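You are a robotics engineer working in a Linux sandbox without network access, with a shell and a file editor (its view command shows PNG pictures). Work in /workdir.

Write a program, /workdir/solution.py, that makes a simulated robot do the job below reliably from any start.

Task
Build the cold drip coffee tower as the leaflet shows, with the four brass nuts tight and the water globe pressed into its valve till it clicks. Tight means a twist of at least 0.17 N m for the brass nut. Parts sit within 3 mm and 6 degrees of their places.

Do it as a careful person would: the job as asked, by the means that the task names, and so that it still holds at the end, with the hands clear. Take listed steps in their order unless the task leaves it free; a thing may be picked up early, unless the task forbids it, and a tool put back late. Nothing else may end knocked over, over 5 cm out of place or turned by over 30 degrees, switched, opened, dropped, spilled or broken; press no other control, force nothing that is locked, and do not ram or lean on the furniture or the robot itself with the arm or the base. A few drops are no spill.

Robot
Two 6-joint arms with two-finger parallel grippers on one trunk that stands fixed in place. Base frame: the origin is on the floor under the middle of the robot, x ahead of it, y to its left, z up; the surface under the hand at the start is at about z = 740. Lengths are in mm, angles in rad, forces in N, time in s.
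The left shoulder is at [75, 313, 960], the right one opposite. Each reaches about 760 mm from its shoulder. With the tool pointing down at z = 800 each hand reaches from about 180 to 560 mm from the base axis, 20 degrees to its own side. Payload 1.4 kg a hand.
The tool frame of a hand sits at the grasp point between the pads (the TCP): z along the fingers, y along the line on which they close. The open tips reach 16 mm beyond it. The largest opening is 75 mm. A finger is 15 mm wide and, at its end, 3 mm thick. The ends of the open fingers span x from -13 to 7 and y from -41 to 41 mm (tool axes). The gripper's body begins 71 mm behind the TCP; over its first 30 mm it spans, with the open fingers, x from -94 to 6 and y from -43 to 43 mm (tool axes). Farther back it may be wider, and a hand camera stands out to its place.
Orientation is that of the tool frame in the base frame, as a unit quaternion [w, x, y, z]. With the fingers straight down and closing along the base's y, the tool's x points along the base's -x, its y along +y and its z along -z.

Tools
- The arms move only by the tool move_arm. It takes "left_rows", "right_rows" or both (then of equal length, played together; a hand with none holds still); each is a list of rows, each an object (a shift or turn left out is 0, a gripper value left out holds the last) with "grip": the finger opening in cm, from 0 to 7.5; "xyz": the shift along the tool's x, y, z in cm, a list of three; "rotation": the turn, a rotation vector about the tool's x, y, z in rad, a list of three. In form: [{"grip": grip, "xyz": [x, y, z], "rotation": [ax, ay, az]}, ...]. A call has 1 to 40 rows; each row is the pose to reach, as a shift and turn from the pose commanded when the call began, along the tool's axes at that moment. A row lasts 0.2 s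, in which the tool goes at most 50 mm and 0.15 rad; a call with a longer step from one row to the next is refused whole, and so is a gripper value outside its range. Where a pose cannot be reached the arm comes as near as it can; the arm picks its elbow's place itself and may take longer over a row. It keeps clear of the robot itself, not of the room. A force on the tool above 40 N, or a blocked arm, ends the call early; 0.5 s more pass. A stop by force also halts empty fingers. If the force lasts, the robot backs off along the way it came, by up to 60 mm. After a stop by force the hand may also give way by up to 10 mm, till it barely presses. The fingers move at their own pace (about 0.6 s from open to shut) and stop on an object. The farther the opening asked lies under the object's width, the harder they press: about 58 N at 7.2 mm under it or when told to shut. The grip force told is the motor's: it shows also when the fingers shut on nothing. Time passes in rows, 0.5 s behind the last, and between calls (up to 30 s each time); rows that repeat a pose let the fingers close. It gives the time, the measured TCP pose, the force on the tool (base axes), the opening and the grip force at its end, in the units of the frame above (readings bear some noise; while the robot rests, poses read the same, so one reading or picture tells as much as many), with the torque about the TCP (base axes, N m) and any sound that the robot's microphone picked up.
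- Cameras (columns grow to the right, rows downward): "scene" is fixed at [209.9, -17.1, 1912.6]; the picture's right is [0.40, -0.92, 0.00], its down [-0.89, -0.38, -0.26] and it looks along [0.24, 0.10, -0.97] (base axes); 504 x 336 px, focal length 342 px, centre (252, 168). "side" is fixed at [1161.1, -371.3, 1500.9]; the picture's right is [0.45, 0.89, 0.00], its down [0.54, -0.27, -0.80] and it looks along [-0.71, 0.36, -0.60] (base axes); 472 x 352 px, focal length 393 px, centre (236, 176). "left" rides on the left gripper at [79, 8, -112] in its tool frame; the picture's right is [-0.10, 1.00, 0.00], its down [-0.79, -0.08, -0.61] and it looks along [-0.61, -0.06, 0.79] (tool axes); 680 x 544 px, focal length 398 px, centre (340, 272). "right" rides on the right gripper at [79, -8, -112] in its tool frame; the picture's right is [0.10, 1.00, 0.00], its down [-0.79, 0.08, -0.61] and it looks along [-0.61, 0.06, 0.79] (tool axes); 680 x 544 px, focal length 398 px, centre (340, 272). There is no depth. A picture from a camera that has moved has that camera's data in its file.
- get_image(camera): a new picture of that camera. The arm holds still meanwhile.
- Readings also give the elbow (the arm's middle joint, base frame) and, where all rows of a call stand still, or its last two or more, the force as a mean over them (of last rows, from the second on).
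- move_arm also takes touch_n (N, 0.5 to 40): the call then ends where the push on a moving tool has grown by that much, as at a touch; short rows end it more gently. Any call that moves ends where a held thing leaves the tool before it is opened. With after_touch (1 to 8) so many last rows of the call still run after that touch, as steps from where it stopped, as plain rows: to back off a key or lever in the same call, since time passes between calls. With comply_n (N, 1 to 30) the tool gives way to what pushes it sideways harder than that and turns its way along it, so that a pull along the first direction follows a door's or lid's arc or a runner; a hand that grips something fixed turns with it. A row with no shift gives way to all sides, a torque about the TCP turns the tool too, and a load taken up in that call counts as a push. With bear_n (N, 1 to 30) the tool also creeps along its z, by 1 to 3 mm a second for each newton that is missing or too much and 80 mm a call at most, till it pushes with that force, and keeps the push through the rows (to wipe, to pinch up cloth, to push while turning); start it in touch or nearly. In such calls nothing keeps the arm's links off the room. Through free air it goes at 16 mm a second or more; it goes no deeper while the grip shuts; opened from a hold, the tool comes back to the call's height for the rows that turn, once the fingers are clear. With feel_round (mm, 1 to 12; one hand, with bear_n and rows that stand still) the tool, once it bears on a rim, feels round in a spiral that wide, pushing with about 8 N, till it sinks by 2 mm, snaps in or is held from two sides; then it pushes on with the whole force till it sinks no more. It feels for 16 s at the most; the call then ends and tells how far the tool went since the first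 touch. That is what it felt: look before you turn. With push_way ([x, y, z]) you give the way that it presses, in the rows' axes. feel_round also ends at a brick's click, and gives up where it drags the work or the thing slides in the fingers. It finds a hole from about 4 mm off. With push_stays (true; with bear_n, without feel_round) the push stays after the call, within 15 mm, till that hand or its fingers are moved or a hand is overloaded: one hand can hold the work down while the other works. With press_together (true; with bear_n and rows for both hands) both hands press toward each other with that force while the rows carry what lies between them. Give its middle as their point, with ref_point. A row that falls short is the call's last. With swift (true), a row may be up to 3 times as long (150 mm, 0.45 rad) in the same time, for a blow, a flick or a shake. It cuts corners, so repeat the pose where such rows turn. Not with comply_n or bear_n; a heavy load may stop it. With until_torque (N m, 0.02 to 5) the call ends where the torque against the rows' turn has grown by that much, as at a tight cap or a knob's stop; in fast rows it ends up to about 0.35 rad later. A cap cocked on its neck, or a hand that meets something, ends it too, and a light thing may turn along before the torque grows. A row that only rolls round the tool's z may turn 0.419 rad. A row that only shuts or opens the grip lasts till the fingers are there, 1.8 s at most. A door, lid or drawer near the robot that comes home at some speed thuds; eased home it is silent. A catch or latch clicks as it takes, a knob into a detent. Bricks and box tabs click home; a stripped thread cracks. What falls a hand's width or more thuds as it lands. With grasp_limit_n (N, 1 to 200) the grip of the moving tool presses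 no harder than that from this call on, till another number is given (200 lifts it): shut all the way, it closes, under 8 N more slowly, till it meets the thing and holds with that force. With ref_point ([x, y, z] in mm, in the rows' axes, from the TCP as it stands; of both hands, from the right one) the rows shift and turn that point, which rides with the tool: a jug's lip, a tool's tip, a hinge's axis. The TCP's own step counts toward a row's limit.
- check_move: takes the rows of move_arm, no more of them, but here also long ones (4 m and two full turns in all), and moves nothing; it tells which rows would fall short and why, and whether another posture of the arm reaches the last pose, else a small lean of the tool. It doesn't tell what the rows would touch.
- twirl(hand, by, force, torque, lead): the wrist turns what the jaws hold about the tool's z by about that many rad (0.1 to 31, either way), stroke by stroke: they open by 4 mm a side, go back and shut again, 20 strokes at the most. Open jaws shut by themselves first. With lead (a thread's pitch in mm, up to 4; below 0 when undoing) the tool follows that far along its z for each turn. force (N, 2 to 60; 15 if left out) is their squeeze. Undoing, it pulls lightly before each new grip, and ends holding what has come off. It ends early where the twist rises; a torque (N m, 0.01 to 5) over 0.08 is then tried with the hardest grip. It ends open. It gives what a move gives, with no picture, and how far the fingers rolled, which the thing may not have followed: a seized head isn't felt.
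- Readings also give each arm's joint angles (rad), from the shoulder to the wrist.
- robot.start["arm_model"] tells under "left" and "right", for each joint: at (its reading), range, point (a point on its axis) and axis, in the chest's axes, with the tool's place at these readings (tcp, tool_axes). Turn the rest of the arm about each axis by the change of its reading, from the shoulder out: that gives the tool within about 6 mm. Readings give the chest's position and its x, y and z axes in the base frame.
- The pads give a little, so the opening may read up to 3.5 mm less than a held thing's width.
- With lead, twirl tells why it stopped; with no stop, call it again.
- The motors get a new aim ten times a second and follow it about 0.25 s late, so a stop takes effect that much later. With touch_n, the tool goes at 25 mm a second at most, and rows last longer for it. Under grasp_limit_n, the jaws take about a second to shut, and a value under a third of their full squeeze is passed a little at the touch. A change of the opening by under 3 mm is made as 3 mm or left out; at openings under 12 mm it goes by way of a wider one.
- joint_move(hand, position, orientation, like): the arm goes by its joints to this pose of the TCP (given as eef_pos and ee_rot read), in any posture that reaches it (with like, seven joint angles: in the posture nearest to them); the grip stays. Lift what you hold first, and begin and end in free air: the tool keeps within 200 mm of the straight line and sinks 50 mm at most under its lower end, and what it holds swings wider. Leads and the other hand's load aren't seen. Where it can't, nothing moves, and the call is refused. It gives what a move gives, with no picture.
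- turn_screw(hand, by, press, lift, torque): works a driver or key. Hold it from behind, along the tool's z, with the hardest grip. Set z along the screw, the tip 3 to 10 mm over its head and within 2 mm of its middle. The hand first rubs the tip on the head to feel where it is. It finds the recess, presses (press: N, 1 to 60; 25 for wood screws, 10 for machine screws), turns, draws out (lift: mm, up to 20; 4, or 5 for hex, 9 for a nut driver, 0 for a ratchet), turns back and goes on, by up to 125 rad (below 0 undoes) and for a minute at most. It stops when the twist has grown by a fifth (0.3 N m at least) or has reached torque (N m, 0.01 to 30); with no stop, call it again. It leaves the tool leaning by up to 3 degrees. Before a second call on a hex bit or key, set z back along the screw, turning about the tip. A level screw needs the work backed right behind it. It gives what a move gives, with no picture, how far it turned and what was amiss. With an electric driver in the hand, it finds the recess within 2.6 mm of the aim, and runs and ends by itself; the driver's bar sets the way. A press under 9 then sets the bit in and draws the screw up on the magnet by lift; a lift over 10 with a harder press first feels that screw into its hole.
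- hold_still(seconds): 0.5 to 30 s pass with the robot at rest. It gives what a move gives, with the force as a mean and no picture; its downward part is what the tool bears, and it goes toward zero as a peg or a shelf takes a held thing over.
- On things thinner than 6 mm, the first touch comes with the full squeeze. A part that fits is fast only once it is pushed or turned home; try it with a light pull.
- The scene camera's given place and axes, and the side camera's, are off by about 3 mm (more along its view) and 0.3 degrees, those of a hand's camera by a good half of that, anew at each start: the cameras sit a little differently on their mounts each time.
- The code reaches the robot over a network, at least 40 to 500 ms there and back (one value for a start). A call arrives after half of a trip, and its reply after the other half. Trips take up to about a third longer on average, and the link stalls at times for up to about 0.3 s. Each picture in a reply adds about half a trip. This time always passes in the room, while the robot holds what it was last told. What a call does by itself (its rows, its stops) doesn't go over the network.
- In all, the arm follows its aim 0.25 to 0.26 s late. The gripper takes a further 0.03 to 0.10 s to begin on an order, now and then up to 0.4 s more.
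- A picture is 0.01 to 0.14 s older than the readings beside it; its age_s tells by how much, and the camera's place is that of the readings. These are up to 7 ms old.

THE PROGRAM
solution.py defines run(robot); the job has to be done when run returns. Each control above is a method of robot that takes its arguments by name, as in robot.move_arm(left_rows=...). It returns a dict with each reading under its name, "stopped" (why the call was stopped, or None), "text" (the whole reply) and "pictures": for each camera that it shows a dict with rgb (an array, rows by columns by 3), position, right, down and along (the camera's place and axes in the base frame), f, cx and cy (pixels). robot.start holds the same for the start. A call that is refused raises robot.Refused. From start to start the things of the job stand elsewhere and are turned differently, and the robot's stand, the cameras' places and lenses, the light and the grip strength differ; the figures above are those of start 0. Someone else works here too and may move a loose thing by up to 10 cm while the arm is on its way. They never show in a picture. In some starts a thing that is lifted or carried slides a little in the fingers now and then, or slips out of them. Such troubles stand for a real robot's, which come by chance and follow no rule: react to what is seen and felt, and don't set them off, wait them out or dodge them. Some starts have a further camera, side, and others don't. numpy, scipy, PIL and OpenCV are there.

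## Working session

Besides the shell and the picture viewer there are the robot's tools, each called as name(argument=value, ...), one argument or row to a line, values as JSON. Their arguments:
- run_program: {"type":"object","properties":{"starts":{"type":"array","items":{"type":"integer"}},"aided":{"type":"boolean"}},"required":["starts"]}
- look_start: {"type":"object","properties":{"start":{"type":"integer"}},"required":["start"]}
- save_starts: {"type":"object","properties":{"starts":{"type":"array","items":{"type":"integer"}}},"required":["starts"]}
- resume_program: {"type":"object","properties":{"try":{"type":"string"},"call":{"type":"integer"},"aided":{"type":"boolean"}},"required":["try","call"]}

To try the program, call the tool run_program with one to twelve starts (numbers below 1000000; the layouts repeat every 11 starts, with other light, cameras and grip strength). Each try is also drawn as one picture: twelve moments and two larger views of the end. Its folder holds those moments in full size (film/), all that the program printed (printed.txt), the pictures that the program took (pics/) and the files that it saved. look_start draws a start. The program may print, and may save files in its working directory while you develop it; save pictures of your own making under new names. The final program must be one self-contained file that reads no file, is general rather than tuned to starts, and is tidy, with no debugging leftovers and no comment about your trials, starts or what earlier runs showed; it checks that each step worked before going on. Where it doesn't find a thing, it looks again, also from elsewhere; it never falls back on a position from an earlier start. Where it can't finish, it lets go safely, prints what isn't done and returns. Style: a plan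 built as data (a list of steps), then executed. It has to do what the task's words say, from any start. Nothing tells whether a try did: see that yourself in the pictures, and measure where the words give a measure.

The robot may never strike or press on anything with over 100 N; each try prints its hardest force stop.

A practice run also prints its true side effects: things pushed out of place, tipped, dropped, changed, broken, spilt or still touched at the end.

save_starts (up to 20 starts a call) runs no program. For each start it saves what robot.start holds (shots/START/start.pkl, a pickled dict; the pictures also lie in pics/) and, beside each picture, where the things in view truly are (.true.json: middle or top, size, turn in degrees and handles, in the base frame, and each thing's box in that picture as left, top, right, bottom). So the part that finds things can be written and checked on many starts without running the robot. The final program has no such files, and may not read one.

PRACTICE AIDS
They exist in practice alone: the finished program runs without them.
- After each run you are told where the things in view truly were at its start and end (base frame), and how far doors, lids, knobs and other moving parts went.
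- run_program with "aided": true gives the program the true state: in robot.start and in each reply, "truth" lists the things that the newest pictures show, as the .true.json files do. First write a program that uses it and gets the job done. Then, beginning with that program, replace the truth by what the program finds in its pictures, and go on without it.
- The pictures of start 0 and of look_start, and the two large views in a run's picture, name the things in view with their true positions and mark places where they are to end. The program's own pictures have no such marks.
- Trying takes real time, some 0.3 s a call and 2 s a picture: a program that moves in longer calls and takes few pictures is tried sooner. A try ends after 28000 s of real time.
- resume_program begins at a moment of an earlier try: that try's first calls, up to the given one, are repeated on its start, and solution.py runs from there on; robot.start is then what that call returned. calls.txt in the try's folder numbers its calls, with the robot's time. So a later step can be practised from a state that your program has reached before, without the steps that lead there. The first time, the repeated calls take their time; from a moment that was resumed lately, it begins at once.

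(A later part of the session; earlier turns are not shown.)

```bash
cd /workdir; cat src/j_base.py src/k_nuts.py src/z_plan.py; cat dev/common.py dev/x9.py
```

```text
# ------------------------------------------------------------- bringing the base within reach

SITE, SITE_YAW = np.array([412.0, 0.0, TABLE]), -1.05
GYRATION = 75.0


def facing(base):
    """The base's pose with its long axis to the robot's right, as the leaflet has it."""
    return base.pose() @ at(0, 0, 0, np.pi * (base.pose()[1, 0] > 0))


def towed(T, pin, end):
    """The poses that the base goes through when a point of it is pulled straight to a place."""
    poses, way = [T], end - apply(T, pin)
    n = int(np.linalg.norm(way) / 12) + 1
    for _ in range(n):
        x, y, _ = T[:3, :3] @ pin
        R = rz((x * way[1] - y * way[0]) / n / (GYRATION ** 2 + pin @ pin)) @ T[:3, :3]
        T = pose(R, apply(T, pin) + way / n - R @ pin)
        poses.append(T)
    return poses


def pinches(corner):
    """Tool poses in the base's frame with one fingertip in a corner hole and the other on a side next to it."""
    x, y, _ = corner
    for tilt, heading in itertools.product(np.radians((30, 37, 44, 51)), np.arange(4) * np.pi / 2):
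        wall = (x, np.sign(y) * 56.3) if abs(np.cos(heading)) > 0.5 else (np.sign(x) * 81.3, y)
        tip = at(*wall, 22.6 - 5.5 * np.sin(2 * tilt), heading) @ at(-5.5 * np.cos(2 * tilt), 0, 0)
        yield tip @ hand_pose((0, 0, 0), 0, tilt) @ at(-7, 0, -16)


def choose_pinch(world, corner, track, obstacles):
    """The cost, arm and tool pose that suit a tow best."""
    best = np.inf, None, None
    for arm, grip in itertools.product(world.arms.values(), pinches(corner)):
        cost = 0.0
        for T in (track[0], track[-1], track[len(track) // 2]):
            cost += strain(arm, T @ grip, 30, 19, obstacles, best[0] - cost) if cost < best[0] else np.inf
        best = (cost, arm, grip) if cost < best[0] else best
    return best


def plan_tow(world, base):
    """Up to two pulls, each a corner and the base's track, that bring the base nearest to the site. Nuts are ignored."""
    start, skin = facing(base), base.shape.skin()[::3]
    plans = [[]]
    for offset, (first, second) in itertools.product(box(range(0, 120, 14), range(-56, 70, 14), (0,)), itertools.permutations(CORNERS[1::2])):
        site = at(*SITE + offset, SITE_YAW)
        whole = towed(start, first, apply(site, first))
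        plans.append([(first, whole)])
        plans += [[(first, whole[:k + 1]), (second, towed(whole[k], second, apply(site, second)))] for k in range(2, len(whole), 3)]

    def cost(plan):
        end = plan[-1][1][-1] if plan else start
        return np.linalg.norm(end[:3, 3] - SITE) / 12 + abs(yaw_of(end) - SITE_YAW) / 0.2 + 2 * len(plan)

    obstacles = world.obstacles(but=[base, *world.all("nut")])
    things = world.obstacles(but=[base, world.table, *world.all("nut")])
    for plan in sorted(plans, key=cost):
        points = np.array([apply(T, skin) for T in [start] + [T for _, track in plan for T in track]])
        room = clearances(points, things)
        free = points[-1, :, 0].min() > world.edge - 15 and room[-1] > 18 and room.min() > min(room[0] - 4, 8)
        if not plan or (free and all(choose_pinch(world, *pull, obstacles)[0] < np.inf for pull in plan)):
            return plan


def move_aside(world, nut, lane):
    """Puts a nut on a free spot of the table, clear of the lane."""
    camera, xs, ys = world.cameras["scene"].pose(), np.arange(world.edge + 50, 560, 10), np.arange(-540, 540, 10.0)
    bare = cv2.blur(world.views["scene"].colour_map("table", camera, xs, ys, TABLE), (7, 7)) > 0.6
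    spots = np.array([(xs[i], ys[j], TABLE) for i, j in np.argwhere(bare)])
    room = clearances(spots[:, None] + 5 * UP, world.obstacles(but=[nut, world.table]) + lane)
    spots = sorted(spots[room > 55], key=lambda spot: np.linalg.norm(spot - nut.pose()[:3, 3]))
    choices = [(choose_grip(world, nut, at(*spot), world.arms.values()), spot) for spot in spots[:40:10]]
    (cost, arm, grip), spot = min(choices, key=lambda choice: choice[0][0], default=((np.inf, None, None), None))
    if cost == np.inf:
        raise Trouble("no free spot for a nut")
    note("aside", arm.side, cost, spot, np.degrees(np.arccos(-grip[2, 2])))
    pick(world, arm, nut, grip)
    place(world, arm, None, at(*spot))


def tow(world, base, corner, track):
    """Takes the base by the wall of a corner hole and pulls it, letting it swing in behind."""
    cost, arm, grip = choose_pinch(world, corner, track, world.obstacles(but=[base]))
    if cost == np.inf:
        raise Trouble("the base is out of reach")
    note("drag", arm.side, cost, np.degrees(np.arccos(-grip[2, 2])), grip[:3, 3], track[-1][:2, 3], np.degrees(yaw_of(track[-1])))
    pin = apply(grip, (7, 0, 16)) * (1, 1, 0)
    end = apply(track[-1], pin)
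    arm.travel(shifted(facing(base) @ grip, 35 * UP), grip=18.5)
    base.loosen(NUDGED)
    if not world.look(arm.side, base):
        raise base.missed()
    arm.line(shifted(facing(base) @ grip, 11 * UP), step=5)
    world.look(arm.side, base)
    arm.settle(shifted(facing(base) @ grip, 11 * UP), TIPS, 1.0)
    arm.line(facing(base) @ grip, step=2.5)
    arm.shake(facing(base) @ grip, -3 * UP)
    arm.send([arm.command] * 3, grip=0)
    note("pinch", arm.opening, (arm.pose() - facing(base) @ grip)[:3, 3])
    force, held = 5.0, 8 < arm.opening < 14
    for _ in range(len(track)):
        way = end - apply(facing(base), pin)
        if not held or np.linalg.norm(way) < 7:
            break
        poses, hold = [T @ grip for T in towed(facing(base), pin, end)[1:3]], inv(arm.pose()) @ base.pose()
        arm.line(*poses, step=5, push=force * unit(way) - 3 * UP)
        lag = poses[-1][:3, 3] - arm.pose()[:3, 3]
        note("lag", lag, np.degrees(log(inv(poses[-1]) @ arm.pose())[3:]), force, arm.opening, arm.force, arm.torque)
        force, held = np.clip(force + 0.2 * lag @ unit(way), 2, 14), arm.opening > 8
        if held:
            T = arm.pose() @ hold
            base.put(None, at(*T[:2, 3], TABLE, yaw_of(T)), [3, 3, 0.15, 0.001, 0.001, 0.05])
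            held = bool(world.look(arm.side, base)) and (arm.pose() - base.pose() @ grip)[2, 3] < 4
            note("slip", np.degrees(yaw_of(inv(T) @ base.pose())), (arm.pose() - facing(base) @ grip)[:3, 3], facing(base)[:2, 3], np.degrees(yaw_of(facing(base))))
    arm.grip(18.5)
    arm.rise(35, step=6)
    base.loosen(4 * NUDGED)
    if not world.look(arm.side, base):
        raise base.missed()
    note("base at", base.pose()[:3, 3], np.degrees(yaw_of(facing(base))))


def bring_base(world):
    base = world.all("base")[0]
    for arm in world.arms.values():
        if arm.held:
            put_back(world, arm)
    for _ in range(6):
        plan = plan_tow(world, base)
        if not plan:
            break
        lane = solids((base.shape, T) for _, track in plan for T in track)
        for nut in sorted(world.all("nut"), key=lambda nut: nut.pose()[0, 3]):
            if clearances(apply(nut.pose(), [[5 * UP]]), lane)[0] < 35:
                move_aside(world, nut, lane)
        tow(world, base, *plan[0])
    base.turn_about(facing(base))
    return base


# ---------------------------------------------------------------------------------- the nuts
# The hands can't point straight down on top of the tower, so a leaning hand swings about the nut.

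PITCH, THREAD = 1.0, 6.4
CLEAR, LIGHT = 38.0, 20.5       # openings
TIGHT, AIMED = 0.35, 0.45       # N m as read, which includes about 0.1 of the joints' friction


def swing(arm, nut, tilt, turn, lift=0.0):
    """The tool pose on a nut, with the heading turned by so much from the line of the arm."""
    point = apply(nut.pose(), (0, 0, 8.3 + lift))
    radial = np.arctan2(*(point - shoulder(arm.side))[1::-1])
    return hand_pose(point, radial + turn, tilt) @ at(*-TIPS)


def choose_swing(world, nut):
    """The arm and tilt that give a wide stroke about a nut, and half of that stroke's angle."""
    obstacles, choices = world.obstacles(but=[nut]), []
    for arm, tilt in itertools.product(world.arms.values(), np.radians((30, 37, 44, 51, 58))):
        for half in np.arange(1.15, 0.3, -0.05):
            if all(strain(arm, swing(arm, nut, tilt, s * (half + 0.03)), 5, CLEAR, obstacles) < np.inf for s in (1, -1)):
                choices.append((half - 0.6 * tilt, arm.side, tilt, half))
                break
    if not choices:
        raise Trouble("no hand can turn the nut")
    _, side, tilt, half = max(choices)
    return world.arms[side], tilt, half


def strokes(arm, nut, tilt, half, count, down):
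    """Runs a nut down with a light grip, which slips once the nut is home."""
    commands, grips = [arm.command], [CLEAR]
    for _ in range(count):
        nut.T[2, 3] = max(nut.T[2, 3] - PITCH * half / np.pi, down)
        ahead, back = ([arm.reach(swing(arm, nut, tilt, way * half * np.cos(a))) for a in np.linspace(0, np.pi, n)]
                       for way, n in ((1, 13), (-1, 10)))
        for qs, push, grip in ((ahead, -UP, LIGHT), (back, 0 * UP, CLEAR)):
            commands += commands[-1:] + arm.leading(qs[0], qs[1:], push)[:-1]
            grips += [grip] * len(qs)
    if arm.send(commands[1:] + commands[-1:], grip=grips[1:] + [CLEAR], swift=True)["stopped"]:
        raise Trouble("the hand was stopped at a nut")


def wrench(arm, nut, tilt, half):
    """Turns a nut with the full grip, a little at a time, till it resists. Returns the most that it took."""
    turns, twist, most = np.arange(0.6 * half, -0.6 * half, -0.05), 0.0, 0.0
    arm.follow([arm.reach(swing(arm, nut, tilt, turn)) for turn in np.linspace(half, turns[0], 5)])
    note("free", (arm.torque - np.cross(arm.pose()[:3, :3] @ TIPS, arm.force) / 1000)[2])
    arm.shake(swing(arm, nut, tilt, turns[0]))
    arm.grip(0)
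    for turn in turns[1:]:
        arm.send(arm.leading(arm.q, [arm.reach(swing(arm, nut, tilt, turn))], twist=-1000 * max(twist - 0.1, 0)))
        twist = (arm.torque - np.cross(arm.pose()[:3, :3] @ TIPS, arm.force) / 1000)[2]
        most = max(most, twist)
        note("twist", turn, twist, arm.force, arm.opening)
        if twist > AIMED:
            break
    # The pillar has turned along in its holes; going back a little centres it again.
    arm.follow([arm.reach(swing(arm, nut, tilt, turn + back)) for back in (0.05, 0.1, 0.15)])
    arm.grip(CLEAR)
    arm.follow([arm.reach(swing(arm, nut, tilt, turn)) for turn in np.linspace(turn + 0.15, half, 10)])
    return most


def screw(world, name, pillar, seat):
    """Sets a nut on a pillar's stud and turns it till it is tight."""
    nut, down = fit(world, name, pillar, shifted(seat, THREAD * UP)), seat[2, 3]
    arm, tilt, half = choose_swing(world, nut)
    note("swing", arm.side, np.degrees(tilt), half)

    def thread_left():
        nut.put(pillar, at(0, 0, nut.T[2, 3]), [0.25, 0.25, 1.2, 0.004, 0.004, 0.01])
        if not world.look(arm.side, nut):
            raise nut.missed()
        note("thread", nut.T[:3, 3], (arm.pose() - swing(arm, nut, tilt, half))[:3, 3])
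        return nut.T[2, 3] - down

    arm.travel(swing(arm, nut, tilt, 0.7 * half, 25), grip=CLEAR)
    left = thread_left()
    arm.line(swing(arm, nut, tilt, 0.7 * half), step=5)
    arm.follow([arm.reach(swing(arm, nut, tilt, turn)) for turn in np.linspace(0.7 * half, half, 4)])
    for _ in range(8):
        count = int(max(left, 0) / PITCH * np.pi / half) + 2
        strokes(arm, nut, tilt, half, min(count, 7), down)
        left = thread_left()
        if count <= 7 and left < 0.9 and wrench(arm, nut, tilt, half) > TIGHT:
            break
    else:
        raise Trouble("a nut does not get tight")
    arm.line(swing(arm, nut, tilt, 0.8 * half, 28), step=8)
    return nut


# ---------------------------------------------------------------------------------- the plan
# A step is a label and a skill; for a part, also its kind, the label of what it sits on, and its seat there.

PLAN = [
    ("survey", survey),
    ("calibration", calibrate),
    ("base", bring_base),
    ("carafe", fit, "carafe", "base", at(0, 0, 24)),
    *[(f"dark pillar {k + 1}", fit, "dark pillar", "base", at(*CORNERS[k] + 24 * UP)) for k in (0, 2, 1, 3)],
    ("lower shelf", fit, "shelf", "base", at(0, 0, 144)),
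    ("cup", fit, "cup", "lower shelf", at(0, 0, 12)),
    ("filter", fit, "filter", "cup", at(0, 0, 4)),
    *[(f"pale pillar {k}", fit, "pale pillar", f"dark pillar {k}", at(0, 0, 132)) for k in (1, 3, 2, 4)],
    ("upper shelf", fit, "shelf", "base", at(0, 0, 266)),
    *[(f"nut {k}", screw, "nut", f"pale pillar {k}", at(0, 0, 122)) for k in (1, 2, 3, 4)],
    ("valve", fit, "valve", "upper shelf", at(0, 0, 12)),
    ("globe", fit, "globe", "valve", at(0, 0, 26.5)),
    ("lid", fit, "lid", "globe", at(0, 0, 76.5)),
    ("hands clear", World.park),
]
ATTEMPTS = 6


def carry_out(world, done, label, skill, name=None, support=None, seat=None):
    """Does a step; after a mishap it takes stock and tries again. Returns whether the step is done."""
    for attempt in range(ATTEMPTS):
        try:
            if attempt and "survey" in done:
                take_stock(world)
            done[label] = skill(world, name, done[support], seat) if name else skill(world)
            keep(label, world, done)
            return True
        except (Trouble, world.robot.Refused, np.linalg.LinAlgError) as trouble:
            print(f"{label}: {trouble}")
            world.mishaps += 1
            mishap(world)
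    return False


def let_go(world):
    """Puts down what is held and takes the hands away."""
    for arm in world.arms.values():
        with contextlib.suppress(Trouble, world.robot.Refused):
            if arm.held:
                put_back(world, arm)
        with contextlib.suppress(Trouble, world.robot.Refused):
            arm.park()


def run(robot):
    world, done = World(robot), {}
    if all(carry_out(world, done, *step) for step in PLAN):
        print("The tower is built.")
    else:
        let_go(world)
        print("Not done:", ", ".join(label for label, *_ in PLAN if label not in done))
import sys, pickle, time, traceback
np.set_printoptions(precision=2, suppress=True, linewidth=200)
class Tap:
    "counts and logs the robot's calls"
    def __init__(s, robot):
        s.r, s.start, s.Refused, s.log, s.n, s.clock = robot, robot.start, robot.Refused, [], 0, 0
    def __getattr__(s, name):
        def f(**k):
            s.n += 1
            r = getattr(s.r, name)(**k)
            s.clock = r.get('clock', s.clock)
            s.log.append((s.n, name, k, {a: b for a, b in r.items() if a != 'pictures'}))
            return r
        return f
    def save(s):
        pickle.dump(s.log, open('log.pkl', 'wb'))
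def true_things(robot):
    tr = {}
    for t in robot.start['truth']:
        if all(np.linalg.norm(np.subtract(t['centre'], u['centre'])) > 5 for u in tr.get(t['name'], [])):
            tr.setdefault(t['name'], []).append(t)
    return tr
def aim(side, target, dist, heading, tilt, uv=(340, 130)):
    T = hand_pose((0, 0, 0), heading, tilt); C = T @ mount(side)
    d = unit(C[:3, :3] @ [(uv[0] - 340) / 398.5, (uv[1] - 272) / 398.5, 1])
    return shifted(T, np.array(target) - d * dist - C[:3, 3])
SHOTS = []
def note(*a): print(f'[{TAP.n} t{TAP.clock:.0f}]', *[round(float(x), 2) if isinstance(x, (float, np.floating)) else x for x in a])
def report(view, camera, body, fit, screens):
    ok = fit is not None and fit.score >= body.kind.least and fit.surprise <= 40
    exp0 = inv(camera.pose()) @ body.pose()
    d = camera.pose()[:3, :3] @ (fit.X[:3, 3] - exp0[:3, 3]) if fit else None
    print(f'      {camera.name} {body.name}', 'ok' if ok else 'NO', f'{fit.score:.2f} s{fit.surprise:.0f} n{len(fit.points)} d{d.round(1)}' if fit else '')
    X = fit.X if fit else exp0; e = view.visible(body.shape, X, screens)
    SHOTS.append(dict(n=TAP.n, cam=camera.name, name=body.name, ok=ok, X=X, exp=exp0, C=camera.pose(), score=fit.score if fit else 0, px=view.trace(e, X)[0].astype(np.float32), screens=[(s.hull.points[s.hull.vertices].astype(np.float32), T) for s, T in screens]))
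def guarded(f):
    def run(robot):
        global TAP
        out = sys.stdout; sys.stdout = open('out.txt', 'w', buffering=1); TAP = tap = Tap(robot); t = time.time()
        try: f(tap)
        except Exception as e: traceback.print_exc(file=sys.stdout); print(repr(e), file=out)
        tap.save(); pickle.dump(SHOTS, open('shots.pkl', 'wb')); print('calls', tap.n, 'clock', tap.clock, 'real', round(time.time() - t), file=out); sys.stdout = out
    return run
class Keep(pickle.Pickler):
    def persistent_id(s, o):
        if isinstance(o, type) and globals().get(o.__name__) is o and o.__module__ == Tap.__module__: return ('cls', o.__name__)
        if isinstance(o, Tap): return ('robot',)
        if isinstance(o, View): return ('view', cv2.imencode('.png', o.rgb if o.rgb.shape[1] < 600 else o.rgb * 0)[1].tobytes(), o.f, *map(float, o.centre + .5))
        for n, k in KINDS.items():
            if o is k: return ('kind', n)
            if o is k.shape: return ('shape', n)
class Load(pickle.Unpickler):
    def persistent_load(s, p):
        if p[0] == 'view': return View(dict(rgb=cv2.imdecode(np.frombuffer(p[1], np.uint8), 1), f=p[2], cx=p[3], cy=p[4]))
        return {'cls': lambda: globals()[p[1]], 'robot': lambda: TAP, 'kind': lambda: KINDS[p[1]], 'shape': lambda: KINDS[p[1]].shape}[p[0]]()
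def keep(label, *state):
    Keep(open(f'state_{TAP.n}_{label.replace(" ", "_")}.pkl', 'wb')).dump((TAP.n, state))
def load(path):
    TAP.n, state = Load(open(path, 'rb')).load(); return state
def mishap(world):
    traceback.print_exc(limit=-4, file=sys.stdout); keep('mishap', world, {})
    for c in world.cameras:
        r = TAP.get_image(camera=c)
    note('MISHAP')
_run = run
@guarded
def run(robot): _run(robot)
```

```bash
cd /workdir; ls dev runs | tr '\n' ' '; echo; cat dev/moved.py dev/ins.py dev/slid.py dev/ld.py dev/fake.py dev/dry.py dev/ed.py dev/build.py dev/r.sh dev/o.sh dev/g.sh
```

```text
dev: __pycache__ an.py build.py cal.py calls.py col.py common.py core.py drops.py dry.py ed.py err.pkl err2.pkl fake.py g.sh geo.py ins.py kin.py kin0.py lag.py lag2.py ld.py m.py moved.py nuth.py o.sh r.sh rec.py replay.py s.py shf.py slid.py sw.py t.py t2.py tint.py tunes.py vis.py x1.py x2.py x3.py x4.py x5.py x6.py x7.py x8.py x9.py  runs: 002_start5 003_start0 004_start0 005_start0 006_start0 006_start3 006_start4 006_start6 007_start0 007_start6 007_start7 008_start0 008_start1 008_start10 008_start2 008_start3 008_start4 008_start5 008_start6 008_start7 008_start8 008_start9 009_start0 009_start4 010_start0 010_start4 011_start0 011_start4 011_start7 012_start0 012_start4 012_start7 013_start0 013_start4 013_start5 014_start0 015_start0 016_start0 017_start0 018_start0 019_start0 020_start0 021_start0 022_start0 023_start0 023_start1 023_start10 023_start11 023_start2 023_start3 023_start4 023_start5 023_start6 023_start7 023_start8 023_start9 
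"loose things that changed place while not in a hand"
from an import *
import sys
np.set_printoptions(precision=0,suppress=True)
for d in sorted(glob.glob(f'/workdir/runs/{sys.argv[1]}_start*'),key=lambda d:int(d.split('start')[1])):
    L=pickle.load(open(d+'/log.pkl','rb'));last={};out=[];st=int(d.split('start')[1])
    for n,name,k,r in L:
        for t in r.get('truth',[]):
            if any(x in t['name'] for x in sys.argv[2].split(',')) and sum(u['name']==t['name'] for u in r['truth'])==1:
                c=np.array(t['centre']);o=last.get(t['name'])
                if o and (np.linalg.norm(c-o[1])>4 or abs(wrap(t['yaw']-o[2],180))>4): out.append(f"{t['name'][:11]} {o[0]}-{n} {c-o[1]} {wrap(t['yaw']-o[2],180):.0f}")
                last[t['name']]=n,c,t['yaw']
    print(st,'; '.join(out[:6]))
print(set(last),{t['name'] for t in start_truth(0)})
"table of insertions: offsets along the hand's heading (r) and across (t)"
import re,sys,pickle,glob,numpy as np
from scipy.spatial.transform import Rotation as Ro
rows=[]
def vec(s): return np.array(s.split(),float)
for d in sorted(glob.glob(f'/workdir/runs/{sys.argv[1]}_start*'),key=lambda d:int(d.split('start')[1])):
    L={e[0]:e for e in pickle.load(open(d+'/log.pkl','rb'))};yaw=None;name=None;cur=None
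    for n in L:
        for t in L[n][3].get('truth',[]):
            if t['name']=='stone tower base': yaw=np.radians((t['yaw']+180)%180-180)
        L[n]=(*L[n],yaw)
    for l in open(d+'/out.txt'):
        m=re.match(r'\[(\d+) t\d+\] (\w+) (.*)',l)
        if not m: continue
        n,k,rest=int(m[1]),m[2],m[3]
        if k=='fit': name,side,tilt=re.match(r'(.*) (left|right) \S+ (\S+)',rest).groups()
        if k in('aligned','gap') and name and sys.argv[2] in name:
            v=[vec(x) for x in re.findall(r'\[([^\]]*)\]',rest)]
            n-=L[n][1]=='get_image';n-=L[n][1]=='get_image'
            z=Ro.from_quat(np.roll(L[n][3][side+'_ee_rot'],-1)).as_matrix()[:,2];a=L[n][4]-np.arctan2(z[1],z[0])
            p=np.array([[np.cos(a),-np.sin(a),0],[np.sin(a),np.cos(a),0],[0,0,1]])@v[0]
            if k=='aligned': cur=[d.split('start')[1],n,name[:4],side[0],tilt,p,[]];rows.append(cur)
            elif cur: cur[-1].append(p)
        if k=='placed' or k=='MISHAP': cur=None
np.set_printoptions(precision=1,suppress=True)
for r in rows:
    if r[-1] and (len(sys.argv)>3 or r[-1][0][2]>3.5): print(*r[:5],'al',r[5],'first',r[-1][0],'last',r[-1][-1],len(r[-1]))
ok=[r for r in rows if r[-1] and r[-1][0][2]<=3.5];print(len(ok),'of',len(rows))
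for i,nm in((lambda r:r[5],'aligned'),(lambda r:r[-1][0],'first'),(lambda r:r[-1][-1],'last')): print(nm,np.mean([i(r) for r in ok],0),np.std([i(r) for r in ok],0))
"held parts: truth against the belief, at every look"
import re,sys
from an import *
np.set_printoptions(precision=1,suppress=True)
TN={'dark pillar':('dark pillar',66),'pale pillar':('pale pillar',66),'shelf':('tower shelf',6),'cup':('glass grounds cup',16),'filter':('white filter disc',38),'nut':('brass nut',7.7),'valve':('brass drip valve',-3),'globe':('glass water globe',33),'lid':('globe lid',16),'carafe':('amber carafe',45),'base':('stone tower base',14)}
def held_shots(d):
    S=shots(d);L={e[0]:e for e in pickle.load(open(d+'/log.pkl','rb'))};spans=[];name=None
    for l in open(d+'/out.txt'):
        m=re.match(r'\[(\d+) t\d+\] (\w+) (.*)',l)
        if not m: continue
        n,k,rest=int(m[1]),m[2],m[3]
        if k=='fit': name,side,tilt=re.match(r'(.*) (left|right) \S+ (\S+)',rest).groups()
        if k=='aside': name,side,tilt='nut',rest.split()[0],rest.split()[-1]
        if k=='lifted': spans.append([n,1e9,name,side,tilt])
        if k in('gap','MISHAP') and spans: spans[-1][1]=min(spans[-1][1],n)
    for a,b,name,side,tilt in spans:
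        ss={}
        for s in S:
            if a<s['n']<=b and s['name']==name and s is [u for u in S if u['n']==s['n']][-1]: ss[s['n']]=s
        out=[]
        for n,s in ss.items():
            first=[u for u in S if u['n']==n and u['name']==name and np.linalg.norm(u['exp'][:3,3]-s['exp'][:3,3])<1][0]
            tr=L[n][3].get('truth',[]);W=s['C']@s['X'];c=apply(W,(0,0,TN[name][1]))
            ts=[t for t in tr if t['name']==TN[name][0]]
            t=min(ts,key=lambda t:np.linalg.norm(t['centre']-c),default=None)
            if t is not None and np.linalg.norm(t['centre']-c)<60: out.append((s,t,t['centre']-c,t['centre']-apply(s['C']@first['exp'],(0,0,TN[name][1]))))
        yield a,name,side,tilt,out
if __name__=='__main__':
  for d in sorted(glob.glob(f'/workdir/runs/{sys.argv[1]}_start*'),key=lambda d:int(d.split('start')[1])):
    H=list(held_shots(d));off=np.median([o[2] for h in H for o in h[4]],0);print(d.split('/')[-1],len(H),'offset',off)
    for a,name,side,tilt,out in H:
        if any(np.linalg.norm(o[3]-off)>4.5 or o[1]['tilt']>3 for o in out): print('  ',a,name,side[0],tilt,'prior err',out[0][3]-off,'|',*[f"{o[0]['cam'][0]}{o[0]['n']} {o[0]['score']:.2f} {o[2]-off} t{o[1]['tilt']}" for o in out[:1]+out[-1:]])
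"loads a checkpoint offline"
import glob,sys,io,contextlib
exec(open('/workdir/dev/core.py').read()); exec(open('/workdir/dev/common.py').read())
class _T: n=0; clock=0
TAP=_T()
def state(run,label): return load(sorted(glob.glob(f'/workdir/runs/{run}/state_*_{label}.pkl'))[-1])
"kinematic stand-in for the robot: no pictures but those of a recorded run; for testing planners"
from an import *
class Fake:
    class Refused(Exception): pass
    def __init__(s,start):
        s.start=pickle.load(open(f'/workdir/shots/{start}/start.pkl','rb'));s.st=start
        s.q={h:np.delete(s.start[h+'_joint angles'],2) for h in SIDE};s.w={h:75 for h in SIDE};s.t=0
    def reply(s):
        r=dict(stopped=None,text='',clock=s.t)
        for h in SIDE: r.update({h+'_joint angles':np.insert(s.q[h],2,0),h+'_eef_pos':forward(h,s.q[h])[:3,3],h+'_gripper_width':s.w[h],h+'_ft_force':np.zeros(3),h+'_torque':np.zeros(3),h+'_grip_force':0})
        return r
    def joint_move(s,hand,position,orientation,like):
        s.q[hand]=inverse(hand,pose(Rotation.from_quat(np.roll(orientation,-1)).as_matrix(),position))[0];return s.reply()
    def move_arm(s,**k):
        for h in SIDE:
            if h+'_rows' in k:
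                r=k[h+'_rows'][-1];s.q[h]=inverse(h,forward(h,s.q[h])@exp(np.r_[np.array(r['xyz'])*10,r['rotation']]))[0];s.w[h]=r.get('grip',s.w[h]/10)*10;s.t+=.2*len(k[h+'_rows'])+.7
        return s.reply()
    def get_image(s,camera):
        if camera=='scene': return dict(pictures={camera:pic(sorted(glob.glob(f'/workdir/runs/008_start{s.st}/pics/*_scene.png'))[1])})
        p=dict(s.start['pictures'][camera]);p['rgb']=p['rgb']*0;return dict(pictures={camera:p})
"dry run of the whole plan with perfect perception: tests the planners"
import sys,core
from fake import *
T0=time.time()
def note(*a):
    if a[0] in('fit','aside','drag','base at'): print(f'  [{time.time()-T0:.0f}s t{R.t:.0f}]',*[round(float(x),2) if isinstance(x,(float,np.floating)) else x for x in a],flush=True)
core.note=note;core.keep=lambda *a:0
def mishap(w): raise
core.mishap=mishap
core.press=lambda arm:print('   give',arm.give(arm.q,TIPS,-30*UP)) or True
core.wrench=lambda *a:1
core.World.look=lambda w,name,*wanted:list(wanted)
core.Arm.FRICTION=np.zeros(6);core.Arm.holding=lambda a,q,push=0,twist=0:q
def grip(arm,opening):
    if opening==0: opening=R.width
    arm.synchronise();return arm.send([arm.q],grip=opening)
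core.Arm.grip=grip
_pick=core.pick
def pick(w,arm,body,g): R.width=body.kind.width;_pick(w,arm,body,g)
core.pick=pick
def tow(w,base,corner,track):
    c,arm,g=core.choose_pinch(w,corner,track,w.obstacles(but=[base]));print('  tow',corner[:2],arm and arm.side,round(c,2),track[0][:2,3].round(),round(np.degrees(yaw_of(track[0]))),'->',track[-1][:2,3].round(),round(np.degrees(yaw_of(track[-1]))),f'{time.time()-T0:.0f}s');base.T=track[-1]
core.tow=tow
for st in map(int,sys.argv[1:]):
    R=Fake(st);w=World(R);print('start',st)
    try:
        done={}
        for step in PLAN:
            if not carry_out(w,done,*step): break
    except Trouble as e:
        import traceback;print('TROUBLE',e,[f.name for f in traceback.extract_tb(e.__traceback__)])
def sub(f,a,b,n=1):
    f='/workdir/src/'+f;s=open(f).read(); assert s.count(a)>=1,(f,a); open(f,'w').write(s.replace(a,b) if n==0 else s.replace(a,b,n))
def cut(f,a,b,new):
    "replaces from a up to (not including) b; b=None: to the end"
    f='/workdir/src/'+f;s=open(f).read();i=s.index(a);j=s.index(b,i+1) if b else len(s);open(f,'w').write(s[:i]+new+s[j:])
#!/usr/bin/env python3
"build.py [tail.py]: src/*.py -> dev/core.py ; solution.py = core + dev tail, or the final file"
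import glob,sys
src=''.join(open(f).read() for f in sorted(glob.glob('/workdir/src/*.py')))
open('/workdir/dev/core.py','w').write(src)
if len(sys.argv)>1:
    tail='' if sys.argv[1]=='final' else '\n\n'+''.join(open(f).read() for f in sys.argv[1:])
    open('/workdir/solution.py','w').write(src.rstrip()+'\n'+tail)
#!/bin/bash
# r.sh run label tail.py : builds solution.py to resume from a checkpoint
f=$(ls /workdir/runs/$1/state_*_$2.pkl | tail -1); echo "STATE = '$f'" > /tmp/state.py
cd /workdir && python3 dev/build.py dev/common.py /tmp/state.py dev/$3; echo $f
#!/bin/bash
# o.sh run [from-pattern] [lines]: the notes of a run
grep -v '^      ' /workdir/runs/$1/out.txt | sed 's/  */ /g;s/\[ /[/g;s/ \]/]/g' | sed -n "/${2:-.}/,\$p" | head -${3:-60} | cut -c1-200
#!/bin/bash
# g.sh run first last [all]: notes between two call numbers
awk -v a=$2 -v b=$3 -v all=$4 '/^\[[0-9]+ t/{split(substr($1,2),x," ");n=x[1]+0} n>=a&&n<=b&&(all||!/^      /)&&!/^  File|^    [^ ]|^Traceback|^(solution\.)?Trouble|^ *[~^]+$/' /workdir/runs/$1/out.txt | sed 's/  */ /g;s/\[ /[/g;s/ \]/]/g' | uniq | cut -c1-170
```

```bash
cd /workdir; cat dev/an.py dev/s.py dev/drops.py; ls runs/023_start3 | head -50; cat runs/023_start3/printed.txt | head -60
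```

```text
from core import *
import pickle,json,glob,time
np.set_printoptions(precision=3,suppress=True,linewidth=170)
def cam_pose(p): return pose(Rotation.from_matrix(np.array([p['right'],p['down'],p['along']]).T).as_matrix(),p['position'])
def pic(f):
    p=json.load(open(f[:-3]+'json'));p['rgb']=np.ascontiguousarray(cv2.imread(f)[:,:,::-1]);return p
def truth(tr,name,j=0,z=740):
    t=[t for t in tr if t['name']==name][j];return at(*t['centre'][:2],z,np.radians(t['yaw']))
def start_truth(s):
    T={}
    for f in sorted(glob.glob(f'/workdir/shots/{s%11}/pics/*.true.json'))[::-1]:
        for t in json.load(open(f))['things']: T.setdefault((t['name'],tuple(t['centre'])),t)
    return list(T.values())
def draw(view,items,sc=2,im=None,screens=(),col=(255,0,255)):
    im=cv2.resize(view.rgb[:,:,::-1],None,fx=sc,fy=sc,interpolation=cv2.INTER_CUBIC) if im is None else im
    for sh,X in items:
        for u in view.trace(view.visible(sh,X,screens),X)[0]: cv2.circle(im,tuple(np.round(((u+.5)*sc-.5)*16).astype(int)),12,col,-1,cv2.LINE_AA,4)
    return im
def sheet(ims,cols,out='/workdir/v/a.png'):
    H=max(i.shape[0] for i in ims);W=max(i.shape[1] for i in ims)
    ims=[cv2.copyMakeBorder(i,0,H-i.shape[0],0,W-i.shape[1],0) for i in ims]
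    while len(ims)%cols: ims.append(ims[0]*0)
    cv2.imwrite(out,np.vstack([np.hstack(ims[i:i+cols]) for i in range(0,len(ims),cols)]))
def rectify(view,X,box,ppm=6,origin=(0,0,0),axes=((1,0,0),(0,1,0)),grid=0):
    xs=np.arange(box[0],box[1],1/ppm);ys=np.arange(box[3],box[2],-1/ppm);G=np.stack(np.meshgrid(xs,ys),-1).reshape(-1,2)
    M=view.project(apply(X,G@np.array(axes,float)+origin)).reshape(len(ys),len(xs),2).astype(np.float32)
    im=cv2.remap(np.ascontiguousarray(view.rgb[:,:,::-1]),M[...,0],M[...,1],cv2.INTER_CUBIC)
    if grid:
        for y in range(int(np.ceil(box[2]/grid))*grid,box[3],grid):
            r=int((box[3]-y)*ppm);im[r:r+1,::6]=(0,0,255);cv2.putText(im,str(y),(0,r),0,.4,(0,0,255))
        for x in range(int(np.ceil(box[0]/grid))*grid,box[1],grid): im[::6,int((x-box[0])*ppm)]=(0,0,255)
    return im
def edge_score(v,sh,X,screens=()):
    e=v.visible(sh,X,screens)
    if len(e)==0: return 0,0
    d,w=v.match(*v.trace(e,X),2);return np.sum(w*np.exp(-d*d/(2*.6**2))),len(e)
def tune(make,p,views,keys=None,steps=(1,.5,.25,.1),sig=(3,3,.3,.003,.003,.05)):
    "views: [view, X, screens]"
    exp0=[e[1].copy() for e in views]
    def tot(p):
        sh=make(**p);a=np.sum([edge_score(v,sh,X,sc) for v,X,sc in views],0);return a[0]/a[1]
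    for st in steps:
      for rep in range(2):
        sh=make(**p)
        if sig is not None:
          for e,X0 in zip(views,exp0):
            f=e[0].refine(sh,e[1],X0,np.diag(np.square(sig)),e[2],(4,3,2))
            if f: e[1]=f.X
        b=tot(p)
        for key in keys or p:
            for sg in(1,-1):
                while True:
                    q=dict(p);q[key]+=sg*st;c=tot(q)
                    if c<=b: break
                    p,b=q,c
    print(round(b,3),{k:round(v,2) for k,v in p.items()},flush=True)
    return p
def shots(run):
    d=glob.glob(f'/workdir/runs/{run}*')[0] if '/' not in run else run
    S=pickle.load(open(d+'/shots.pkl','rb'))
    ns=[e[0] for e in pickle.load(open(d+'/log.pkl','rb')) if e[1]=='get_image']
    fs=sorted(glob.glob(d+'/pics/*.png'),key=lambda f:int(f.split('/')[-1].split('_')[0]))[-len(ns):];m=dict(zip(ns,fs))
    for s in S: s['file']=m.get(s['n']) or m[max(n for n in ns if n<=s['n'])]
    return S
def shot_view(s): return View(pic(s['file']))
def shot_screens(s): return [(Solid(p.astype(float)),T) for p,T in s['screens']]
def crop(s,size=300,over=True,shape=None,X=None,pad=1.25):
    v=shot_view(s);X=s['X'] if X is None else X;sh=shape or KINDS[s['name']].shape
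    u=v.project(apply(X,sh.skin()));c=(u.min(0)+u.max(0))/2;h=max((u.max(0)-u.min(0)).max()/2*pad,15);k=size/2/h
    M=np.array([[k,0,size/2-k*c[0]],[0,k,size/2-k*c[1]]])
    im=cv2.warpAffine(np.ascontiguousarray(v.rgb[:,:,::-1]),M,(size,size),flags=cv2.INTER_CUBIC)
    if over:
        px=s['px'] if shape is None and X is s['X'] else v.trace(v.visible(sh,X,shot_screens(s)),X)[0]
        for p in px: cv2.circle(im,tuple(np.round(((p-c)*k+size/2)*16).astype(int)),14,(255,0,255) if s['ok'] else (0,0,255),-1,cv2.LINE_AA,4)
    cv2.putText(im,f"{s['n']} {s['cam'][0]} {s['score']:.2f}",(2,12),0,.4,(0,255,255))
    return im
def files(run):
    d='/workdir/runs/'+run;L=pickle.load(open(d+'/log.pkl','rb'));ns=[e[0] for e in L if e[1]=='get_image']
    return dict(zip(ns,sorted(glob.glob(d+'/pics/*.png'),key=lambda f:int(f.split('/')[-1].split('_')[0]))[-len(ns):]))
#!/usr/bin/env python3
"s.py run first last [scale] [cols] [plain]: the pictures of these calls with the fitted edges"
from an import *
import sys
run,a,b=sys.argv[1],int(sys.argv[2]),int(sys.argv[3]);sc=float(sys.argv[4]) if len(sys.argv)>4 else .9;cols=int(sys.argv[5]) if len(sys.argv)>5 else 3
S=shots('/workdir/runs/'+run);ims=[]
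for n,f in files(run).items():
    if a<=n<=b:
        im=cv2.resize(cv2.imread(f),None,fx=sc,fy=sc,interpolation=cv2.INTER_CUBIC);t=''
        for s in S:
            if s['file']==f:
                t+=f" {s['name'][:6]}{s['score']:.2f}"
                for p in s['px'] if len(sys.argv)<7 else []: cv2.circle(im,tuple(np.round(((p+.5)*sc-.5)*16).astype(int)),10,(255,0,255) if s['ok'] else (0,0,255),-1,cv2.LINE_AA,4)
        cv2.putText(im,f'{n} {f.split("_")[-1][0]}'+t,(2,im.shape[0]-6),0,.42,(0,255,255));ims.append(im)
sheet(ims,min(cols,len(ims)))
import re,sys
from an import *
np.set_printoptions(precision=0,suppress=True)
for d in sorted(glob.glob(f'/workdir/runs/{sys.argv[1]}_start*'),key=lambda d:int(d.split('start')[1])):
    L=pickle.load(open(d+'/log.pkl','rb'));txt=open(d+'/out.txt').read()
    for i,(n,name,k,r) in enumerate(L):
        if 'left the tool' in (r.get('stopped') or '') and not k.get('swift'):
            side='left' if 'left_rows' in k else 'right'
            lf=[int(x) for x in re.findall(r'\[(\d+) t\d+\] lifted',txt) if int(x)<=n][-1]
            what=[m for m in re.findall(r'\[(\d+) t\d+\] (fit \S+|aside)',txt) if int(m[0])<=n][-1][1]
            print(d.split('/')[-1],n,what,side,r['stopped'][:18],'of',len(k[side+'_rows']),'lifted at',lf,'dt',round(r['clock']-L[lf-1][3]['clock'],1),'from',np.array(L[lf-2][3].get(side+'_eef_pos',[0])),'at',np.array(r[side+'_eef_pos']),r.get('heard'))
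            seen=set()
            for e in L[i+1:i+6]:
                for t in e[3].get('truth',[]):
                    if t['name'].split()[-1]==what.split()[-1].replace('aside','nut') and tuple(t['centre']) not in seen: seen.add(tuple(t['centre']));print('      ',t['centre'],t['tilt'])
calls.txt
film
film.png
log.pkl
out.txt
pics
printed.txt
shots.pkl
solution.py
state_136_base.pkl
state_165_carafe.pkl
state_167_mishap.pkl
state_202_mishap.pkl
state_20_calibration.pkl
state_230_dark_pillar_1.pkl
state_252_dark_pillar_3.pkl
state_281_dark_pillar_2.pkl
state_306_dark_pillar_4.pkl
state_328_lower_shelf.pkl
state_354_cup.pkl
state_379_filter.pkl
state_411_pale_pillar_1.pkl
state_441_pale_pillar_3.pkl
state_468_pale_pillar_2.pkl
state_494_pale_pillar_4.pkl
state_5_survey.pkl
solution.py:794: RuntimeWarning: divide by zero encountered in divide
  depth = np.r_[ray * np.linalg.norm(ray) / view.f * 0.15 / size, 0, 0, 0]
numpy/_core/numeric.py:995: RuntimeWarning: invalid value encountered in multiply
  return multiply(a.ravel()[:, newaxis], b.ravel()[newaxis, :], out)
solution.py:661: RuntimeWarning: invalid value encountered in matmul
  gain = self.P @ H.T @ np.linalg.inv(np.eye(len(H)) + info @ spread)
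ValueError('cannot convert float NaN to integer')
calls 505 clock 989.0 real 2403
```

```bash
cd /workdir/dev; export OMP_NUM_THREADS=1 OPENBLAS_NUM_THREADS=1; python3 build.py; python3 moved.py 023 base,carafe,lid,filter,valve,globe,cup 2>&1 | cut -c1-330; python3 drops.py 023; for s in 0 1 2 3 4 5 6 7 8 9 10 11; do echo "== $s: $(grep -E '^[a-z][a-z0-9 ]*: ' ../runs/023_start$s/out.txt | cut -c1-70 | uniq -c | head -5 | tr '\n' ';' | sed 's/  */ /g')"; done
```

```text
0 stone tower 81-82 [-7. -2.  0.] 7; stone tower 83-84 [-8. -2.  0.] 6; stone tower 85-86 [-10.  -1.   0.] 7; stone tower 87-88 [-10.  -1.   0.] 6; stone tower 89-90 [-10.  -1.   0.] 6; stone tower 91-92 [-12.  -1.   0.] 4
1 stone tower 73-74 [-8. -5.  0.] 6; stone tower 75-76 [-7. -4.  0.] 7; stone tower 77-78 [-7. -3.  0.] 7; stone tower 79-80 [-8. -4.  0.] 7; stone tower 81-82 [-10.  -3.   0.] 7; stone tower 83-84 [-7. -1.  0.] 4
2 stone tower 108-109 [-8. -1.  0.] -6; stone tower 110-111 [-7. -2.  0.] -5; stone tower 112-113 [-6. -3.  0.] -5; stone tower 114-115 [-9. -3.  0.] -4; stone tower 116-117 [-13.  -5.   0.] -4; stone tower 118-119 [-13.  -7.   0.] -1
3 stone tower 109-110 [-7. -3.  0.] 8; stone tower 111-112 [-7. -3.  0.] 7; stone tower 113-114 [-8. -4.  0.] 8; stone tower 115-116 [-8. -3.  0.] 7; stone tower 117-118 [-10.  -4.   0.] 8; stone tower 119-120 [-10.  -2.   0.] 7
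4 stone tower 89-90 [-6. -3.  0.] 7; stone tower 91-92 [-7. -3.  0.] 7; stone tower 93-94 [-8. -4.  0.] 8; stone tower 95-96 [-9. -3.  0.] 7; stone tower 97-98 [-9. -3.  0.] 7; stone tower 99-100 [-11.  -1.   0.] 7
5 stone tower 96-97 [-4. -4.  0.] 3; stone tower 111-112 [-4. -4.  0.] 5; stone tower 126-127 [-2. -3.  0.] 6; stone tower 142-143 [-7. -4.  0.] 7; stone tower 144-145 [-9. -6.  0.] 7; stone tower 146-147 [-8. -5.  0.] 8
6 stone tower 89-90 [-8. -3.  0.] 7; stone tower 91-92 [-8. -3.  0.] 7; stone tower 93-94 [-9. -2.  0.] 7; stone tower 95-96 [-10.  -2.   0.] 7; stone tower 97-98 [-10.  -2.   0.] 5; stone tower 99-100 [-13.  -1.   0.] 5
7 stone tower 141-142 [-6. -4.  0.] -3; stone tower 143-144 [-11.  -8.   0.] -3; stone tower 145-146 [-13. -10.   1.] -2; stone tower 146-147 [-3. -3. -1.] -1; stone tower 161-162 [-6. -2.  0.] 5; stone tower 176-177 [-5. -1.  0.] 5
8 stone tower 110-111 [-8.  1.  0.] 4; stone tower 112-113 [-8.  1.  0.] 3; stone tower 114-115 [-11.   1.   0.] 3; stone tower 116-117 [-11.   1.   0.] 3; stone tower 118-119 [-14.   2.   0.] 2; stone tower 132-133 [-8. -1.  0.] 2
9 stone tower 107-108 [-8. -4.  0.] 0; stone tower 109-110 [-10.  -7.   0.] 0; stone tower 111-112 [-15. -11.   1.] 0; stone tower 113-114 [-9. -7.  0.] 0; stone tower 115-116 [-10.  -7.   0.] 0; stone tower 117-118 [-10.  -8.   0.] 0
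10 stone tower 93-94 [-6. -3.  0.] 7; stone tower 95-96 [-7. -2.  0.] 7; stone tower 97-98 [-8. -3.  0.] 7; stone tower 99-100 [-8. -3.  0.] 7; stone tower 101-102 [-9. -2.  0.] 7; stone tower 103-104 [-10.  -1.   0.] 7
11 stone tower 68-69 [-8. -4.  0.] 7; stone tower 70-71 [-9. -3.  0.] 8; stone tower 72-73 [-9. -2.  0.] 6; stone tower 74-75 [-11.  -1.   0.] 7; stone tower 76-77 [-10.  -2.   0.] 5; stone tower 78-79 [-11.  -2.   0.] 4
{'stone tower base', 'brass drip valve', 'white filter disc', 'amber carafe', 'glass grounds cup', 'globe lid'} {'stone tower base', 'white filter disc', 'amber carafe', 'globe lid', 'pale pillar', 'brass drip valve', 'tower shelf', 'dark pillar', 'glass grounds cup'}
023_start2 538 fit nut left stopped in row 21  of 22 lifted at 503 dt 87.7 from [545. 171. 772.] at [ 325. -105.  796.] thud, thud, thud, thud
       [363.0, 434.0, 748.0] 0
       [360.0, -238.0, 748.0] 0
023_start5 62 aside right stopped in row 17  of 17 lifted at 61 dt 3.9 from [401. -59. 758.] at [ 439. -331.  776.] None
023_start7 53 aside right stopped in row 14  of 25 lifted at 52 dt 3.8 from [344.  12. 766.] at [ 367. -124.  821.] None
023_start7 613 fit shelf left stopped in row 13  of 31 lifted at 597 dt 42.8 from [567. 184. 752.] at [ 409.  378. 1096.] thud
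       [385.0, 480.0, 756.0] 10
       [437.0, 4.0, 889.0] 0
023_start8 599 fit shelf left stopped in row 4 ( of 28 lifted at 597 dt 12.0 from [632. 182. 762.] at [622. 180. 893.] None
       [631.0, 225.0, 746.0] 0
       [467.0, 16.0, 889.0] 0
023_start10 579 fit shelf left stopped in row 9 ( of 26 lifted at 577 dt 10.3 from [587. 351. 757.] at [570. 197. 967.] None
       [425.0, 8.0, 889.0] 0
       [601.0, 252.0, 746.0] 0
== 0:  1 base: the nut is not where it should be; 1 dark pillar 2: the dark pillar does not go home; 1 pale pillar 4: the pale pillar does not go home; 2 upper shelf: the base is not where it should be;
== 1:  1 dark pillar 4: the dark pillar can't be made out in the hand; 1 dark pillar 4: the dark pillar is not where it should be; 4 dark pillar 4: the dark pillar is nowhere to be seen;
== 2:  1 dark pillar 3: the dark pillar does not go home; 1 upper shelf: the base is not where it should be; 1 nut 1: the left arm was stopped on its way; 2 nut 1: the nut is not where it should be; 1 nut 1: the pale pillar is not where it should be;
== 3:  1 dark pillar 1: the dark pillar is not where it should be; 1 dark pillar 1: the dark pillar does not go home;
== 4:  1 lower shelf: the shelf is not where it should be; 2 pale pillar 3: the pale pillar does not go home; 1 pale pillar 3: the pale pillar is not where it should be; 1 pale pillar 3: the pale pillar is nowhere to be seen; 1 pale pillar 3: the pale pillar is not where it should be;
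== 5:  1 base: the nut slipped from the fingers; 1 dark pillar 1: the dark pillar does not go home; 1 upper shelf: the base is not where it should be; 6 nut 1: the nut is not where it should be;
== 6:  1 upper shelf: the base is not where it should be; 1 nut 1: the hand was stopped at a nut; 1 nut 1: the nut is not where it should be; 2 nut 1: the pale pillar is not where it should be; 1 nut 1: the nut can't be set in as it is held;
== 7:  1 base: the nut slipped from the fingers; 2 base: the nut is not where it should be; 1 base: the base is not where it should be; 1 dark pillar 2: the dark pillar does not go home; 1 upper shelf: the base is not where it should be;
== 8:  1 dark pillar 2: the dark pillar does not go home; 1 dark pillar 4: the dark pillar does not go home; 1 pale pillar 3: the dark pillar is not where it should be; 1 upper shelf: the shelf slipped from the fingers; 1 upper shelf: the base is not where it should be;
== 9:  1 upper shelf: the base is not where it should be; 6 nut 1: the hand was stopped at a nut;
== 10:  1 carafe: the carafe is not where it should be; 2 dark pillar 1: the dark pillar is not where it should be; 2 dark pillar 3: the dark pillar is not where it should be; 1 dark pillar 4: the dark pillar is not where it should be; 1 dark pillar 4: the dark pillar does not go home;
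== 11:  2 nut 1: the nut is not where it should be; 1 nut 1: the pale pillar is not where it should be; 3 nut 1: the nut is not where it should be;
```

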